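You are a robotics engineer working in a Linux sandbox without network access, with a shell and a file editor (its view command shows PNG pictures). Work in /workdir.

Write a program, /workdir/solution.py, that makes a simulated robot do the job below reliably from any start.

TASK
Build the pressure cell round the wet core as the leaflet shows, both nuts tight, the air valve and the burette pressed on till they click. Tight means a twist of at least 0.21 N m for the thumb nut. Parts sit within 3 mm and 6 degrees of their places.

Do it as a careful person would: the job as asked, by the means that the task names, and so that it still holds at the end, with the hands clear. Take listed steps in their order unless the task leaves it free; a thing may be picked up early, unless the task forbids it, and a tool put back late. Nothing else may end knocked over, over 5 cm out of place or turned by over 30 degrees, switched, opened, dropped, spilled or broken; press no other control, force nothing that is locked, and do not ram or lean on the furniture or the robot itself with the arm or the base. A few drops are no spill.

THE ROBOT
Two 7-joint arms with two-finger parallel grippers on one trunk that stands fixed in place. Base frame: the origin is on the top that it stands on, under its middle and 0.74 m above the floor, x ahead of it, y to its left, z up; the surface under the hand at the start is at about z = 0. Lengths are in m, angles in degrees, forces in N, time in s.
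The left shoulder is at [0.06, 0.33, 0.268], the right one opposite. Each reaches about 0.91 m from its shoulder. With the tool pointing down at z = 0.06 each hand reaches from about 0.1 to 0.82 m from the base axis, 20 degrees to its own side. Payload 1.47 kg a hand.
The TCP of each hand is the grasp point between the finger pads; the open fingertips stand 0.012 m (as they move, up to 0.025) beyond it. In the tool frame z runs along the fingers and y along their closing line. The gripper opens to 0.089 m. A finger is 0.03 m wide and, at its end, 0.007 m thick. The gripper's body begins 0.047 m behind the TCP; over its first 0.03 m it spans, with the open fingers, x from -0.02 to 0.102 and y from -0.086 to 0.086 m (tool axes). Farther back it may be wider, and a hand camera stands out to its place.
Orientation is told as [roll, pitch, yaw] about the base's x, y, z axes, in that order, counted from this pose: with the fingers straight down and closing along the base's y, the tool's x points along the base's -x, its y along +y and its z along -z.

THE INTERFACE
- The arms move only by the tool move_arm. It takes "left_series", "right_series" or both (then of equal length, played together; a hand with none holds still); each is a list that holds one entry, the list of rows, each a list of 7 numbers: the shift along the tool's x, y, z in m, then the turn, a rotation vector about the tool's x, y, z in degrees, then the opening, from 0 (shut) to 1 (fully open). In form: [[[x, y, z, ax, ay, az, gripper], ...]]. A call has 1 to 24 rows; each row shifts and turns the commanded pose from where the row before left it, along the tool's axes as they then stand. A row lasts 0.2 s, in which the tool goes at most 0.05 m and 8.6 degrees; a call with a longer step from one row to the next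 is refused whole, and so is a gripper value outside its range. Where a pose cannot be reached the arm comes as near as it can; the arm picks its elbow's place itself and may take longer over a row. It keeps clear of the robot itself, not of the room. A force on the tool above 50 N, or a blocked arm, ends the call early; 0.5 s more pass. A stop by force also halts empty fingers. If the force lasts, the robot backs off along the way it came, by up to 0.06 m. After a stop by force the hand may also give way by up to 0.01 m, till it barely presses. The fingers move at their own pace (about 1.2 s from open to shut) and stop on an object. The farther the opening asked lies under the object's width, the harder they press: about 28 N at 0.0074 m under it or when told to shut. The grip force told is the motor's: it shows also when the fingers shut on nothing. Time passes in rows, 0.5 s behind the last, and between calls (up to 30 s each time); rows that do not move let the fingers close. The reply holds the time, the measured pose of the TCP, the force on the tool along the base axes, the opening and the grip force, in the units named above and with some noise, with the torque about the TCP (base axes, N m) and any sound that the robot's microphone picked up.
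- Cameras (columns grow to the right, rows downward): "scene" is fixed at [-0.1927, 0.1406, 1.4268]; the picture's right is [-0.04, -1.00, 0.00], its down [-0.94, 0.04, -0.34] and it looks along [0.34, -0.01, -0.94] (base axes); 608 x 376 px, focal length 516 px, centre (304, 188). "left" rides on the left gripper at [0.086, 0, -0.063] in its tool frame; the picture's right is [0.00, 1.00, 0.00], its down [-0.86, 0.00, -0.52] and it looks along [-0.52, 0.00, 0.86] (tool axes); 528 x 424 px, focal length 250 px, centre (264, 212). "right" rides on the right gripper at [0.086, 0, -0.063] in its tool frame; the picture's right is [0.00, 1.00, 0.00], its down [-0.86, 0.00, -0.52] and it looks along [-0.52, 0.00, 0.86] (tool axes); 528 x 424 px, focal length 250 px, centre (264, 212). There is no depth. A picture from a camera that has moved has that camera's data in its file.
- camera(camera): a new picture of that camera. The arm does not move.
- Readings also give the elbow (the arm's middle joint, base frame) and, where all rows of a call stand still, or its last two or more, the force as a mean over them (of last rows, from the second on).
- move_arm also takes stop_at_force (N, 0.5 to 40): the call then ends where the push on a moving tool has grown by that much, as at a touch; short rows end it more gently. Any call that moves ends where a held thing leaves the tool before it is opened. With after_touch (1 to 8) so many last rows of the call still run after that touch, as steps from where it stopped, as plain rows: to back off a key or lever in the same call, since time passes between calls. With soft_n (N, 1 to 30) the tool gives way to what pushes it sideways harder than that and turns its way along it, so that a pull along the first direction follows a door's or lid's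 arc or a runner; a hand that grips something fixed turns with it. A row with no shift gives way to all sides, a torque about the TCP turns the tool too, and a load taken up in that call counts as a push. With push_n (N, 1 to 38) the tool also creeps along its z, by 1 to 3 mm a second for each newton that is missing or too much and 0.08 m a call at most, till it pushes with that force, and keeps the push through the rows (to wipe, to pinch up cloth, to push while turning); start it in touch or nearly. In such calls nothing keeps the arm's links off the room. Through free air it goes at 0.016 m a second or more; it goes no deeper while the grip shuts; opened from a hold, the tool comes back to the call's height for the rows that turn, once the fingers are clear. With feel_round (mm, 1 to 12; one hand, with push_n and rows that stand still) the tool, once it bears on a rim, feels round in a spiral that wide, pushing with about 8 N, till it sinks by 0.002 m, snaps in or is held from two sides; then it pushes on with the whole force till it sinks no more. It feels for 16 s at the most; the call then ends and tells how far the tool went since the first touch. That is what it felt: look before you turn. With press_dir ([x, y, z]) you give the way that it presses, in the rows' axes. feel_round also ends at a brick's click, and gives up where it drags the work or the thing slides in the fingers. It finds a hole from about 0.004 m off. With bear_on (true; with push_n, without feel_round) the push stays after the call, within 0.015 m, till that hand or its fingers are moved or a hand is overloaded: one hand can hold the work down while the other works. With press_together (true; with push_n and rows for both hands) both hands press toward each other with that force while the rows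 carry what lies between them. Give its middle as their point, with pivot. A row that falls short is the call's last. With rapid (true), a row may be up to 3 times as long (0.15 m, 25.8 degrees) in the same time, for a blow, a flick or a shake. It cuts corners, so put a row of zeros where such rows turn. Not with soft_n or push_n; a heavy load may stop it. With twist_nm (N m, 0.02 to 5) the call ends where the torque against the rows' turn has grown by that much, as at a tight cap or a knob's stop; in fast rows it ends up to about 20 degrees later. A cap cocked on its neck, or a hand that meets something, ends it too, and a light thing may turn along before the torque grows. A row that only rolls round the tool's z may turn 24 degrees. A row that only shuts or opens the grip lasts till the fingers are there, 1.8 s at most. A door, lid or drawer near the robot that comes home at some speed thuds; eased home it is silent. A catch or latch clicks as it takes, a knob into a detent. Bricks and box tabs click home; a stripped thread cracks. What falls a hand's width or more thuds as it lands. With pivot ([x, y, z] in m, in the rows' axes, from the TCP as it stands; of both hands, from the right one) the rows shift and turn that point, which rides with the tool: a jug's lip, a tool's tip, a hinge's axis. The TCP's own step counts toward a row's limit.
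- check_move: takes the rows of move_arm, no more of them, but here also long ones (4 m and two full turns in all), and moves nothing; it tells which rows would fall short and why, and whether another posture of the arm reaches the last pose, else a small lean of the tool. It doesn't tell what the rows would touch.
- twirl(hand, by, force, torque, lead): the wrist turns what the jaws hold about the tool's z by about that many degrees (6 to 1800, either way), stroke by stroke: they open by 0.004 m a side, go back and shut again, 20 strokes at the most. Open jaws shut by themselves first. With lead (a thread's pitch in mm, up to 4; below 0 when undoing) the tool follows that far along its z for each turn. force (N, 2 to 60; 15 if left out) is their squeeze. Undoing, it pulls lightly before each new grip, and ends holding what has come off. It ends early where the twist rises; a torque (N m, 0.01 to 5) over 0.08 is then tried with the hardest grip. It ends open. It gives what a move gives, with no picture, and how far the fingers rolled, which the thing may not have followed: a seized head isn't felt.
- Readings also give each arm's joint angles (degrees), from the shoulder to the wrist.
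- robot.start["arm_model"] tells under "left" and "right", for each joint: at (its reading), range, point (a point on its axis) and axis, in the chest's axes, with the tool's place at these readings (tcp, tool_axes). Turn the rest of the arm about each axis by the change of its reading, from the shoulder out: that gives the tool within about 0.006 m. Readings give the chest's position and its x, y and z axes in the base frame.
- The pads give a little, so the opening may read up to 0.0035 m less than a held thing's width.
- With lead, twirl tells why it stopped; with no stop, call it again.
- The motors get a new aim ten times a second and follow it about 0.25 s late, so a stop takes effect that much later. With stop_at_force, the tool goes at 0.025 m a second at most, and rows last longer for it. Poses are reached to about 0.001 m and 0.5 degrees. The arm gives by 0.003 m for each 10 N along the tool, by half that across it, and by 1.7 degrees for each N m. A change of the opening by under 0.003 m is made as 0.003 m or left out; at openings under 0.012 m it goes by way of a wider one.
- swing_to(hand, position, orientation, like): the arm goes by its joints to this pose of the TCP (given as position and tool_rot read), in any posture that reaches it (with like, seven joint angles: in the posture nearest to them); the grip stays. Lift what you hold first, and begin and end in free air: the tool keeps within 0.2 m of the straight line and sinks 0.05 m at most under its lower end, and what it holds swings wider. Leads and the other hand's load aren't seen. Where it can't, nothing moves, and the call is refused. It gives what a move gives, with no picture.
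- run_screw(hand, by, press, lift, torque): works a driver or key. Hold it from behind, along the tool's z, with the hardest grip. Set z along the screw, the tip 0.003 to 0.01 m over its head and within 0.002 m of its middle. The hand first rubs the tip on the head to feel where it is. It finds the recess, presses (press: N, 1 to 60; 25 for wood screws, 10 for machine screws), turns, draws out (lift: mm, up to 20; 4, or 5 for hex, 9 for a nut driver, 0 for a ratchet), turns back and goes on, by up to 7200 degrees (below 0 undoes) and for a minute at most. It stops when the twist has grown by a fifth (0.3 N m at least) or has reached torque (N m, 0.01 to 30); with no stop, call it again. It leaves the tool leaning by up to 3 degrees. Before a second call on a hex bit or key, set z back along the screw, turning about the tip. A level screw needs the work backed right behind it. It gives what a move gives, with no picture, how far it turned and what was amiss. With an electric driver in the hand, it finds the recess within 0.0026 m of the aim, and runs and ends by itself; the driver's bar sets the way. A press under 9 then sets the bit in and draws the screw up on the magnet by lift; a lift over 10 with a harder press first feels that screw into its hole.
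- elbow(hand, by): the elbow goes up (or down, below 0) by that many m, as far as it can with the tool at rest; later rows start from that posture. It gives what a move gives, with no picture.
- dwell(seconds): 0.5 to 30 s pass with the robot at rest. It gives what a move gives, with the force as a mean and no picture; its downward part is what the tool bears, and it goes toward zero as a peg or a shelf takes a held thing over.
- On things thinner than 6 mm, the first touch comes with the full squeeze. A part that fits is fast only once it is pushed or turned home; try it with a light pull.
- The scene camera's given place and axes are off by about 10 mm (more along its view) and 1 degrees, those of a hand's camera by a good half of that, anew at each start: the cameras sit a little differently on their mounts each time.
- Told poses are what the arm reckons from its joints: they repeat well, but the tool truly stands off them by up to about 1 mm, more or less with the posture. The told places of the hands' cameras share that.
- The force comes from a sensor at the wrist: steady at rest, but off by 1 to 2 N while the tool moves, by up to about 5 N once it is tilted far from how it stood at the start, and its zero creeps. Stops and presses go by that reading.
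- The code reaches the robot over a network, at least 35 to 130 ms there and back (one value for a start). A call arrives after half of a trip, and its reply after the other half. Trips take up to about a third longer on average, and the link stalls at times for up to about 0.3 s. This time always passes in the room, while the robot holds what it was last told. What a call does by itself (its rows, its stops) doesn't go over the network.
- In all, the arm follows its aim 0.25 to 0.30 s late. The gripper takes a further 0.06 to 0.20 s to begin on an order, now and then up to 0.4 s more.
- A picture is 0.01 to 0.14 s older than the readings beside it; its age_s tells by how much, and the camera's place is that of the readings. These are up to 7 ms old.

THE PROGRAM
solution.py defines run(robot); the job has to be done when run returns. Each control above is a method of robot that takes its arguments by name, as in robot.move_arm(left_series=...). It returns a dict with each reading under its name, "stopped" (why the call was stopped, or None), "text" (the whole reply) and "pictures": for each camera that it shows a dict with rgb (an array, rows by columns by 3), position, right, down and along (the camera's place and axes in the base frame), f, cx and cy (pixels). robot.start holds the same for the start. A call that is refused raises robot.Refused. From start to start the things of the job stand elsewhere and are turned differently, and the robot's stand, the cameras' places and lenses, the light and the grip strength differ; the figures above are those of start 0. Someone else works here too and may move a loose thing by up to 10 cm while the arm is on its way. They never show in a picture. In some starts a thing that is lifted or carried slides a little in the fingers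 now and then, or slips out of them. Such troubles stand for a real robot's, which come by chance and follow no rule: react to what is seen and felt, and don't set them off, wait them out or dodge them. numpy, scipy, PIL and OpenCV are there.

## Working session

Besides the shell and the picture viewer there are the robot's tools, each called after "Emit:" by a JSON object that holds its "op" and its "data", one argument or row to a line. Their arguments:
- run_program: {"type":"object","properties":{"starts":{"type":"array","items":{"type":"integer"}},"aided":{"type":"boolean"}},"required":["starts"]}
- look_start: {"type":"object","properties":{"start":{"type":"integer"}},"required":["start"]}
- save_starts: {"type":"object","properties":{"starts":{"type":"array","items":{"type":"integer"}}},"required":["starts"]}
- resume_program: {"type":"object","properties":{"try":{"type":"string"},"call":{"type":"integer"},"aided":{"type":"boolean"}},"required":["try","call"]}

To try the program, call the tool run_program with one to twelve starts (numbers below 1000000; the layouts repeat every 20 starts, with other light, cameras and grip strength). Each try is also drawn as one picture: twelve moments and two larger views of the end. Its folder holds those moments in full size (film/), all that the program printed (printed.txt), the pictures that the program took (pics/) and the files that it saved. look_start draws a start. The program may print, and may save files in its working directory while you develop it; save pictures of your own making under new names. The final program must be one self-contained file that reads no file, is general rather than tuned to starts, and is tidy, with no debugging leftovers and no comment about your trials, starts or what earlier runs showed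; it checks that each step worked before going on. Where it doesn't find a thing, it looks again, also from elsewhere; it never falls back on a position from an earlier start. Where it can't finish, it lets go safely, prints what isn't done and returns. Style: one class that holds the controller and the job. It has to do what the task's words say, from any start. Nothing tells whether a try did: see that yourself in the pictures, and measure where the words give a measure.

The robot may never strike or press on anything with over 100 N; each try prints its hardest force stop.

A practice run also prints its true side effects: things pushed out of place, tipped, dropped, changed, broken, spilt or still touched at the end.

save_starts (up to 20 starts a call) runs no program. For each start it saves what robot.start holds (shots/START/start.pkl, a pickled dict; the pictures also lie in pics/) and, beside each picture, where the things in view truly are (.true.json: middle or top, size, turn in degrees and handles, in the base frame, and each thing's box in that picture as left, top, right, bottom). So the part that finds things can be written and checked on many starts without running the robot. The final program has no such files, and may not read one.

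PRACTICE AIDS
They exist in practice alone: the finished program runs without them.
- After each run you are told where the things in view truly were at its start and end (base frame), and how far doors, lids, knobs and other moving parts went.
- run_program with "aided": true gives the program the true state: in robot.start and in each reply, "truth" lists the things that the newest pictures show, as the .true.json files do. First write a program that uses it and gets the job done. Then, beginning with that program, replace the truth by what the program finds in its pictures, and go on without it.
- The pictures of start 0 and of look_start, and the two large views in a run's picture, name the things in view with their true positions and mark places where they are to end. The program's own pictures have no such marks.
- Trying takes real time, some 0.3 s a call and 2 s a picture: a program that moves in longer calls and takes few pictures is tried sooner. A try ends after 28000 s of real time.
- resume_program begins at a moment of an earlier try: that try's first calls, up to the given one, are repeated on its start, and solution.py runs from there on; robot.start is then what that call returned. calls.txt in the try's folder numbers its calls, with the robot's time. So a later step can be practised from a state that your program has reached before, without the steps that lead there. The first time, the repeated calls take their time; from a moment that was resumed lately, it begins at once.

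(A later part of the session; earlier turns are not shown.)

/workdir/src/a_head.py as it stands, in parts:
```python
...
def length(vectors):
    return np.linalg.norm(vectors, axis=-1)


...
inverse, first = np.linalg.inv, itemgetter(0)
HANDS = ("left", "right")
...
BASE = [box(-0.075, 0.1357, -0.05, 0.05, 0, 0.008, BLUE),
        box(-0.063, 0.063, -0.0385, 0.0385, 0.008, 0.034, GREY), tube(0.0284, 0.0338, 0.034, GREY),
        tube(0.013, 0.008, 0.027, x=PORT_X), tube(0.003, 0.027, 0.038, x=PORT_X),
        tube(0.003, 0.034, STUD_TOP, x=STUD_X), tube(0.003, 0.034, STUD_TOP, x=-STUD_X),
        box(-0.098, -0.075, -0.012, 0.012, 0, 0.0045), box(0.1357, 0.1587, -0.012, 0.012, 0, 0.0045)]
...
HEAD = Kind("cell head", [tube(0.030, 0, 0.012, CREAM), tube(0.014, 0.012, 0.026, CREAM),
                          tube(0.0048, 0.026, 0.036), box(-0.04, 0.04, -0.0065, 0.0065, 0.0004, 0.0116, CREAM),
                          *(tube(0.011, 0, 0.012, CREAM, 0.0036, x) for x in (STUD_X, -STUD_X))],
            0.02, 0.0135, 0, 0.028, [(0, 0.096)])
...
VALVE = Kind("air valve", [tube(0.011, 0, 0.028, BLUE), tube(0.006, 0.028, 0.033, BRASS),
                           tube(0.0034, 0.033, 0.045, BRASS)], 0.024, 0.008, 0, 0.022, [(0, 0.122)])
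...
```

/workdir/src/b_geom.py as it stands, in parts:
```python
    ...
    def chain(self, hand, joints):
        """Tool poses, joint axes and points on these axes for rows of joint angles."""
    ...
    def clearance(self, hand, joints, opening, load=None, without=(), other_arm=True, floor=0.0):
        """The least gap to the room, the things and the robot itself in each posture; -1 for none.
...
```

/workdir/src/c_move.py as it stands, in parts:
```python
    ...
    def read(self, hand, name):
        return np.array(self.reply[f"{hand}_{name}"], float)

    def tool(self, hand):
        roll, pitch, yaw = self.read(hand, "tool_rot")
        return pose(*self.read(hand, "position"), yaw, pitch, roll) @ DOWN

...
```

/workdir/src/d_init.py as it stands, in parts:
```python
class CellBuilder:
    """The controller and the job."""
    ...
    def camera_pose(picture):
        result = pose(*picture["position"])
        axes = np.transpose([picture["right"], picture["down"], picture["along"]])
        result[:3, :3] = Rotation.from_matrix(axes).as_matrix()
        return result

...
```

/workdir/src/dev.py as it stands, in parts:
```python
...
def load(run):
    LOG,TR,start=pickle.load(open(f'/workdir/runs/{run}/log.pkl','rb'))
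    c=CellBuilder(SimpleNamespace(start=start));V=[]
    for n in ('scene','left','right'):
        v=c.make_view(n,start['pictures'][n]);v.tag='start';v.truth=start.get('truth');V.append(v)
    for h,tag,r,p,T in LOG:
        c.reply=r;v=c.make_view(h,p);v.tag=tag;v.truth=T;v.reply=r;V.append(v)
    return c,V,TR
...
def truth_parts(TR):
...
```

View /workdir/v/m.png

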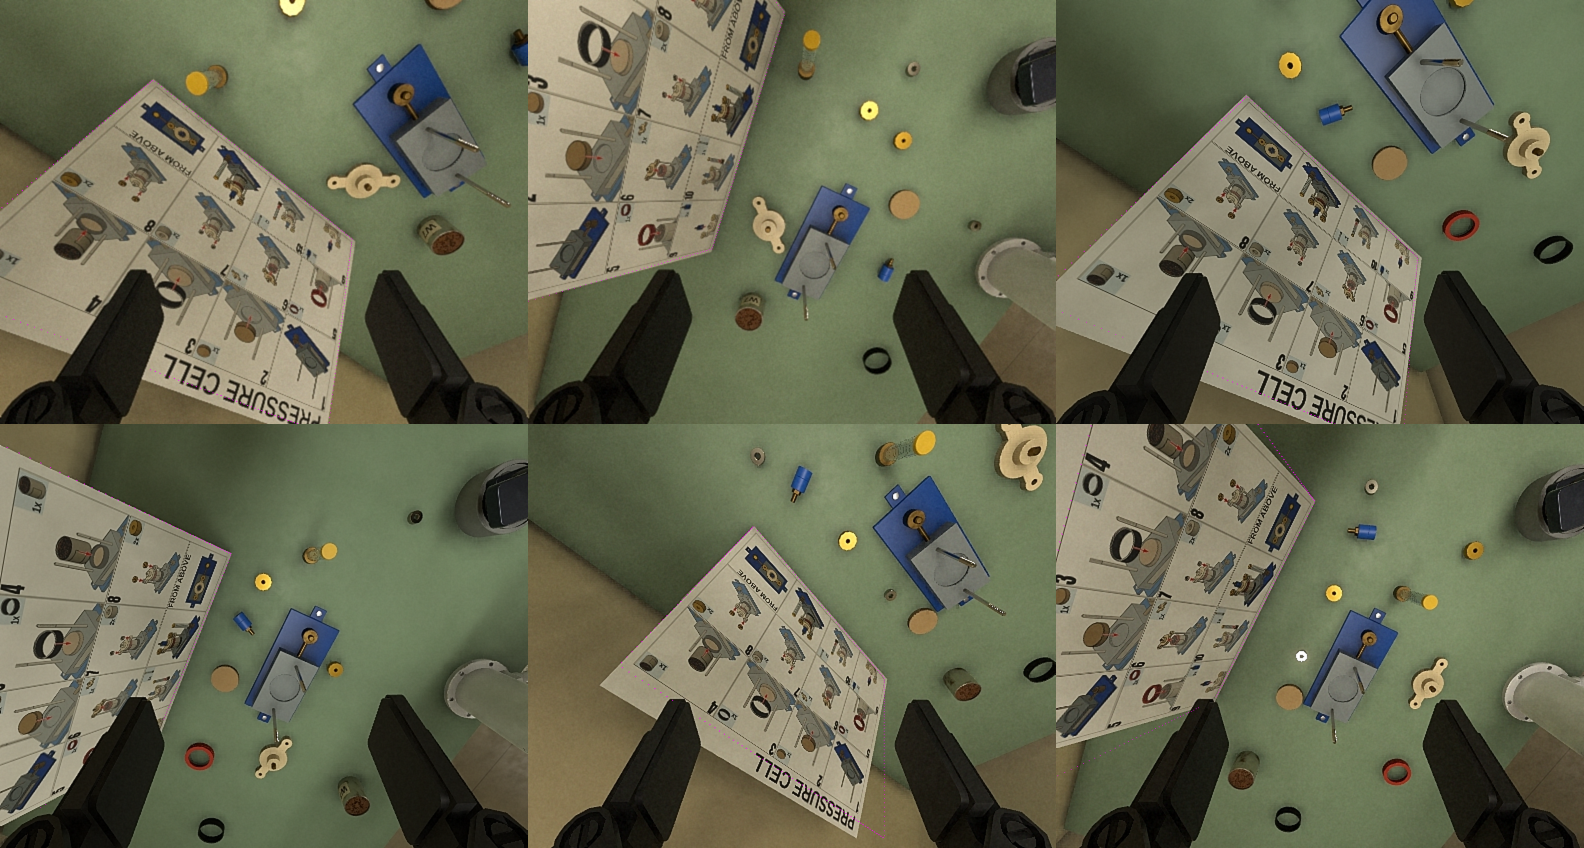

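```bash
cd /workdir/src; python - <<'E'
from dev import *
c,V,TR=load('017_start40')
print(c.arms['left'].model['range'],c.arms['right'].model['range'])
for h in HANDS:
  for sh,el in ((-45,135),(-25,125),(0,110),(-10,95),(5,70),(0,50),(-20,70),(-30,100),(0,35)):
    q=np.array([[30,sh,0,el,0,180-sh-el,0.]]);T,ax,P=c.chain(h,q);print(h,sh,el,T[0,:3,3],'elbow',P[0,3],'tool x',T[0,:3,0])
for s in range(20):
    st=pickle.load(open(f'../shots/{s}/start.pkl','rb'));print(s,st['left_position'],st['right_position'],st['left_joint angles'],st['right_joint angles'],st['chest position'])
E
cat ../runs/017_start48/calls.txt | head -20
```

```text
[[-175.0, 175.0], [-116.0, 118.0], [-175.0, 175.0], [-3.0, 181.0], [-175.0, 175.0], [-95.0, 178.0], [-175.0, 175.0]] [[-175.0, 175.0], [-116.0, 118.0], [-175.0, 175.0], [-3.0, 181.0], [-175.0, 175.0], [-95.0, 178.0], [-175.0, 175.0]]
left -45 135 [0.2752 0.2056 0.3428] elbow [-0.0872  0.4147  0.5122] tool x [ 0.866  -0.5    -0.0001]
left -25 125 [0.3636 0.1545 0.3256] elbow [-0.0059  0.3678  0.5556] tool x [ 0.866  -0.5    -0.0001]
left 0 110 [0.473  0.0914 0.2697] elbow [0.1056 0.3034 0.5608] tool x [ 0.866  -0.5    -0.0001]
left -10 95 [0.4162 0.1241 0.4257] elbow [0.0609 0.3293 0.5655] tool x [ 0.866  -0.5    -0.0001]
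left 5 70 [0.4624 0.0975 0.4718] elbow [0.1276 0.2908 0.5551] tool x [ 0.866  -0.5001 -0.0001]
left 0 50 [0.3554 0.1592 0.5936] elbow [0.1056 0.3034 0.5608] tool x [ 0.866  -0.5001 -0.0001]
left -20 70 [0.2659 0.2109 0.5939] elbow [0.0161 0.3551 0.5611] tool x [ 0.866  -0.5001 -0.0001]
left -30 100 [0.2941 0.1946 0.491 ] elbow [-0.0274  0.3802  0.5479] tool x [ 0.866  -0.5    -0.0001]
left 0 35 [0.2865 0.199  0.6391] elbow [0.1056 0.3034 0.5608] tool x [ 0.866  -0.5001 -0.0001]
right -45 135 [ 0.2752 -0.206   0.3429] elbow [-0.0872 -0.4153  0.5122] tool x [0.866  0.5001 0.0001]
right -25 125 [ 0.3636 -0.1549  0.3257] elbow [-0.0059 -0.3684  0.5556] tool x [0.866  0.5001 0.0001]
right 0 110 [ 0.473  -0.0918  0.2697] elbow [ 0.1056 -0.304   0.5608] tool x [0.866  0.5001 0.0001]
right -10 95 [ 0.4162 -0.1246  0.4258] elbow [ 0.0608 -0.3299  0.5655] tool x [0.866  0.5001 0.0001]
right 5 70 [ 0.4624 -0.0979  0.4719] elbow [ 0.1276 -0.2914  0.5551] tool x [0.866  0.5001 0.0001]
right 0 50 [ 0.3554 -0.1597  0.5936] elbow [ 0.1056 -0.304   0.5608] tool x [0.866  0.5001 0.0001]
right -20 70 [ 0.2659 -0.2113  0.5939] elbow [ 0.0161 -0.3557  0.5611] tool x [0.866  0.5001 0.0001]
right -30 100 [ 0.2941 -0.195   0.491 ] elbow [-0.0274 -0.3808  0.5479] tool x [0.866  0.5001 0.0001]
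right 0 35 [ 0.2865 -0.1994  0.639 ] elbow [ 0.1056 -0.304   0.5608] tool x [0.8659 0.5001 0.0001]
0 [0.4785, 0.4351, 0.3117] [0.3831, -0.0803, 0.381] [-73.4, -16.2, 52.2, 112.8, 13.1, 77.7, 154.7] [42.2, -12.7, -3.9, 105.2, -0.8, 87.5, -141.5] [0.0, 0.0001, 0.268]
1 [0.3516, 0.5356, 0.3384] [0.3169, 0.0517, 0.402] [-46.8, -24.0, 9.2, 121.8, 3.8, 81.9, 141.1] [51.8, -1.7, 4.2, 90.3, 0.1, 91.5, -123.9] [0.0001, 0.0001, 0.2679]
2 [0.4297, 0.468, 0.3642] [0.3841, 0.0763, 0.3838] [-56.6, -18.7, 29.6, 110.8, 9.1, 85.7, 150.9] [48.4, 10.0, 3.6, 79.1, -0.9, 90.9, -128.2] [-0.0001, -0.0002, 0.2681]
3 [0.4661, 0.459, 0.3432] [0.3881, -0.0547, 0.3038] [-38.0, -10.8, 18.2, 109.0, 3.4, 81.3, 159.6] [37.4, -9.9, 2.4, 115.1, 0.4, 74.8, -140.2] [0.0001, 0.0, 0.268]
4 [0.3571, 0.2946, 0.364] [0.4622, -0.0274, 0.3462] [48.4, -40.2, -26.8, 124.4, -16.9, 92.5, -153.4] [25.5, 5.2, 12.2, 91.5, -1.1, 83.4, -142.2] [-0.0001, 0.0, 0.2681]
5 [0.3702, 0.2775, 0.3244] [0.3873, -0.0573, 0.318] [44.2, -36.4, -25.0, 129.9, -14.6, 84.1, -154.8] [35.3, -10.4, 4.1, 113.2, 0.8, 77.1, -140.8] [-0.0001, 0.0001, 0.268]
6 [0.4336, 0.4284, 0.3271] [0.3912, 0.0239, 0.3924] [-50.0, -21.1, 29.1, 118.7, 10.3, 80.1, 155.8] [41.2, 2.8, 5.9, 86.6, -0.3, 90.6, -132.8] [0.0001, -0.0001, 0.2679]
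7 [0.3456, 0.4081, 0.3719] [0.3883, 0.0521, 0.3254] [-54.8, -39.9, 25.0, 123.5, 15.8, 93.3, 146.0] [45.1, 4.8, 4.5, 95.2, -0.4, 80.0, -130.4] [0.0, 0.0001, 0.2681]
8 [0.3526, 0.1714, 0.3457] [0.3815, -0.0884, 0.3667] [60.8, -31.7, -23.7, 123.9, -12.2, 85.5, -138.6] [45.3, -14.5, -7.1, 109.1, -1.8, 85.3, -141.4] [-0.0001, -0.0, 0.2681]
9 [0.4368, 0.4639, 0.3631] [0.4613, -0.0382, 0.3499] [-55.2, -17.5, 29.6, 110.0, 8.4, 85.4, 152.6] [29.2, 3.7, 7.1, 92.6, -0.5, 83.7, -143.6] [-0.0002, 0.0, 0.268]
10 [0.4199, 0.4848, 0.3879] [0.463, -0.002, 0.3207] [-58.0, -18.3, 28.0, 106.7, 8.4, 89.5, 148.7] [28.1, 8.3, 12.2, 91.8, -1.9, 80.1, -139.5] [-0.0002, 0.0001, 0.2678]
11 [0.3644, 0.2858, 0.3667] [0.4629, -0.0051, 0.3712] [48.5, -38.0, -26.4, 123.0, -16.0, 91.8, -153.4] [28.3, 9.1, 12.0, 82.6, -1.9, 88.6, -139.8] [0.0002, 0.0001, 0.268]
12 [0.2956, 0.2566, 0.3967] [0.4626, 0.0026, 0.3457] [55.9, -47.1, -20.2, 123.8, -15.0, 101.2, -141.2] [28.8, 9.2, 12.1, 86.7, -1.9, 84.3, -139.1] [-0.0, -0.0001, 0.2681]
13 [0.3324, 0.3791, 0.378] [0.3183, 0.0383, 0.4021] [-50.9, -43.4, 24.1, 124.3, 16.4, 96.3, 148.9] [50.5, -3.8, 4.3, 92.5, 0.2, 91.3, -125.2] [0.0001, -0.0, 0.2679]
14 [0.3909, 0.2478, 0.3188] [0.3812, -0.0891, 0.3609] [66.8, -37.3, -38.6, 126.5, -22.4, 84.7, -143.5] [45.0, -14.7, -6.9, 110.3, -1.7, 84.3, -141.5] [-0.0001, 0.0, 0.268]
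15 [0.4336, 0.3899, 0.3527] [0.4618, -0.0334, 0.3526] [-67.0, -29.4, 43.7, 114.9, 19.8, 87.5, 151.8] [27.9, 4.5, 9.0, 91.2, -0.7, 84.4, -143.0] [-0.0001, 0.0001, 0.2679]
16 [0.3681, 0.4544, 0.3496] [0.3865, 0.0615, 0.2981] [-43.6, -29.6, 15.9, 123.4, 7.8, 85.3, 149.7] [46.0, 6.1, 4.4, 98.1, -0.5, 75.9, -129.4] [0.0002, 0.0001, 0.2681]
17 [0.3127, 0.3913, 0.3953] [0.3889, 0.0465, 0.352] [-52.7, -44.9, 21.5, 122.7, 15.2, 99.9, 145.5] [44.5, 4.5, 4.6, 91.2, -0.4, 84.3, -130.9] [0.0002, -0.0001, 0.268]
18 [0.379, 0.4783, 0.3743] [0.3909, 0.0125, 0.3782] [-57.4, -26.5, 24.1, 115.5, 10.5, 89.1, 144.2] [40.4, 0.6, 5.6, 91.6, 0.0, 87.9, -133.9] [-0.0001, 0.0001, 0.2681]
19 [0.4531, 0.4442, 0.3604] [0.4628, 0.004, 0.3483] [-74.8, -21.5, 47.4, 108.6, 15.7, 86.4, 149.6] [28.4, 9.5, 12.7, 85.8, -2.1, 84.9, -138.9] [-0.0001, -0.0, 0.268]
1 2.0 s swing_to
2 8.7 s swing_to
3 8.8 s camera
4 11.1 s swing_to
5 11.2 s camera
6 17.4 s swing_to
7 17.5 s camera
8 20.2 s swing_to
9 20.4 s camera
10 23.1 s swing_to
11 23.1 s camera
12 25.6 s swing_to
13 30.5 s swing_to
14 30.6 s camera
15 32.5 s swing_to
16 32.6 s camera
17 35.2 s swing_to
18 35.4 s camera
19 38.0 s swing_to
20 38.2 s camera
```

```bash
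cd /workdir/src; python - <<'E'
from dev import *
LOG,TR,start=pickle.load(open(f'/workdir/runs/017_start40/log.pkl','rb'))
c=CellBuilder(SimpleNamespace(start=start))
for h,tag,r,p,T in LOG:
    c.reply=r;E=inverse(c.tool(h))@c.camera_pose(p);print(h,tag,(E[:3,3]*1000).round(2),np.degrees(Rotation.from_matrix(E[:3,:3]@c.arms[h].mount[:3,:3].T).as_rotvec()).round(2),((c.camera_pose(p)-c.tool(h)@c.arms[h].mount)[:3,3]*1000).round(1),p['age_s'],c.read(h,'tool_rot'))
for sh,el in ((-60,110),(-65,110),(-70,120),(-75,110),(-60,90),(-50,90)):
    q=np.array([[0,sh,0,el,0,180-sh-el,0.]]);T,ax,P=c.chain('right',q);print(sh,el,T[0,:3,3],'elbow',P[0,3],'wrist',P[0,5],c.clearance('right',q,0.089,other_arm=False))
E
```

```text
right survey [ 86.46  -0.12 -63.28] [0.06 0.05 0.11] [-0.3 -0.3 -0.5] 0.129 [-0.1 16.3 70. ]
right survey [ 86.72   0.23 -63.43] [0.02 0.24 0.08] [ 0.5 -0.6 -0.2] 0.122 [  0.1  21.1 170.2]
left survey [ 86.52   0.24 -63.47] [-0.13  0.04 -0.05] [-0.7  0.5 -0. ] 0.109 [  0.2  16.3 -60. ]
left survey [ 87.2   -0.16 -63.46] [-0.1   0.11  0.01] [0.  1.6 0.3] 0.12 [   0.2   21.4 -119.9]
left survey [ 86.77  -0.41 -63.3 ] [-0.08  0.14 -0.04] [ 0.4  1.4 -0. ] 0.124 [   0.1   21.4 -150. ]
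left cal [ 85.46   0.45 -63.82] [ 0.03 -0.02  0.02] [0.4 0.1 0.1] 0.121 [ 0.1  1.2 32.9]
left cal [ 86.4   -0.27 -63.56] [0.08 0.1  0.09] [ 1.  -0.2  0.1] 0.109 [  0.4  21.4 113.3]
left cal [ 86.49  -0.49 -63.65] [-0.06  0.17  0.08] [ 0.4  1.2 -0.2] 0.107 [   0.1   -8.6 -167.1]
left cal [ 86.6    0.2  -63.91] [-0.13  0.11 -0.  ] [-0.4  0.8  0.3] 0.109 [  0.1   3.1 -86.9]
right cal [ 87.04  -0.23 -63.79] [0.21 0.17 0.1 ] [ 0.3 -0.8 -0. ] 0.129 [  0.3   1.2 115.8]
right cal [ 86.8    0.34 -63.4 ] [0.   0.21 0.08] [ 0.9 -0.4 -0.2] 0.116 [   0.    21.1 -164. ]
right cal [ 85.74   0.16 -63.9 ] [-0.15  0.04  0.07] [ 0.6 -0.2  0.1] 0.122 [  0.   -8.7 -64.1]
right cal [ 85.87  -0.37 -63.36] [ 0.07 -0.07  0.03] [ 0.3 -0.1 -0.5] 0.125 [ 0.   3.3 -4.1]
right look porous disc [ 85.74  -0.41 -63.7 ] [0.   0.01 0.01] [ 0.4 -0.2 -0.2] 0.117 [ -0.1   0.  -15. ]
left look seal sleeve [ 87.04  -0.08 -63.8 ] [-0.13  0.17  0.01] [0.4 1.4 0.1] 0.107 [   0.     0.  -135.1]
left look wet core [ 86.83  -0.15 -63.7 ] [-0.11  0.16 -0.02] [0.2 1.3 0. ] 0.118 [   0.     0.  -135.1]
left look seal collar [ 87.01   0.19 -63.5 ] [-0.12  0.06  0.04] [-0.1  1.3 -0.2] 0.133 [   0.    0. -105.]
left look cell head [ 86.4   -0.63 -63.75] [-0.05  0.25  0.06] [0.3 1.3 0. ] 0.124 [   0.    -0.1 -165. ]
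left look spacer [ 86.48  -0.27 -63.6 ] [-0.02  0.2  -0.04] [ 0.4  1.  -0.1] 0.106 [   0.     0.  -165.1]
left look thumb nut [ 86.75  -0.42 -63.7 ] [-0.13  0.14  0.01] [0.3 1.4 0. ] 0.114 [   0.     0.2 -150.1]
left look thumb nut [ 87.01  -0.36 -63.75] [-0.07  0.19 -0.01] [0.2 1.5 0.1] 0.11 [   0.     0.1 -135.1]
left look air valve [ 87.02  -0.16 -63.19] [-0.08  0.1  -0.1 ] [0.2 1.5 0.3] 0.134 [   0.3   35.2 -128.9]
left look burette [ 86.91  -0.16 -63.85] [-0.14  0.14 -0.01] [-0.4  1.3  0.2] 0.118 [   0.     0.1 -105.2]
-60 110 [ 0.1211 -0.3302  0.4925] elbow [-0.1674 -0.3303  0.4598] wrist [ 0.0451 -0.3302  0.7393] [0.1597]
-65 110 [ 0.0801 -0.3302  0.4894] elbow [-0.1833 -0.3303  0.4393] wrist [ 0.0041 -0.3302  0.7362] [0.1457]
-70 120 [ 0.0913 -0.3302  0.4501] elbow [-0.1973 -0.3303  0.4174] wrist [ 0.0153 -0.3302  0.6969] [0.119]
-75 110 [-0.0004 -0.3302  0.4726] elbow [-0.2094 -0.3303  0.3944] wrist [-0.0764 -0.3302  0.7194] [0.1189]
-60 90 [ 0.0127 -0.3302  0.5484] elbow [-0.1674 -0.3303  0.4598] wrist [-0.0633 -0.3302  0.7952] [0.1582]
-50 90 [ 0.1062 -0.3302  0.5618] elbow [-0.1306 -0.3303  0.4964] wrist [ 0.0302 -0.3302  0.8086] [0.1912]
```

```bash
cd /workdir/src; cat > t11.py <<'E'
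from dev import *
cal=pickle.load(open('cal.pkl','rb'));R={m:[] for m in 'ABC'}
for s in range(40,50):
    c,V,TR=load(f'017_start{s}');B,M=cal[s];LOG,TR,start=pickle.load(open(f'/workdir/runs/017_start{s}/log.pkl','rb'))
    V=V[3:];F0=[v.frame.copy() for v in V]
    for mode in 'ABC':
        for v,F,l in zip(V,F0,LOG):
            c.reply=l[2];N=np.eye(4);N[:3,:3]=c.arms[v.name].told_turn;N[:3,3]=0.0865,0,-0.0635
            v.frame[:]=F if mode=='C' else c.tool(v.name) if mode=='B' else c.camera_pose(l[3])@inverse(N)
        for h in HANDS:c.arms[h].mount=M[h]
        use=[v for v in V if v.tag in ('cal','survey')]
        B2,sh=c.fit(B,BASE,use,[0.02,0.02,0,0,0,0.1],(6,5,4,3,3,2,2,2),calibrate=True)
        E=[]
        for v in V:
            F,a=c.fit(B2,BASE,[v],[0.005,0.005,0,0,0,0.02],(4,3,2))
            if a>0.6:E.append(length((F-B2)[:2,3])*1000)
        L=[];Z=[]
        for v in V:
            if not v.tag.startswith('look'): continue
            T=v.truth;T=T['things'] if isinstance(T,dict) else T
            p=min((p for p in truth_parts(T) if p.kind.name==v.tag[5:]),key=lambda p:length((p.pose-v.frame)[:2,3]))
            F,a=c.fit(p.pose,p.shape,[v],[0.005,0.005,0,0,0,0.1*(p.kind in(HEAD,VALVE))],(6,4,3,2,2));L.append(length((F-p.pose)[:2,3])*1000)
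        R[mode].append([sh,np.mean(E),np.median(E),np.mean(L)])
for m in R: print(m,np.mean(R[m],0))
E
python t11.py
```

```text
A [0.8384 1.6942 1.1168 1.3004]
B [0.8847 1.516  0.9198 0.9311]
C [0.8823 1.4949 0.9405 0.9276]
```

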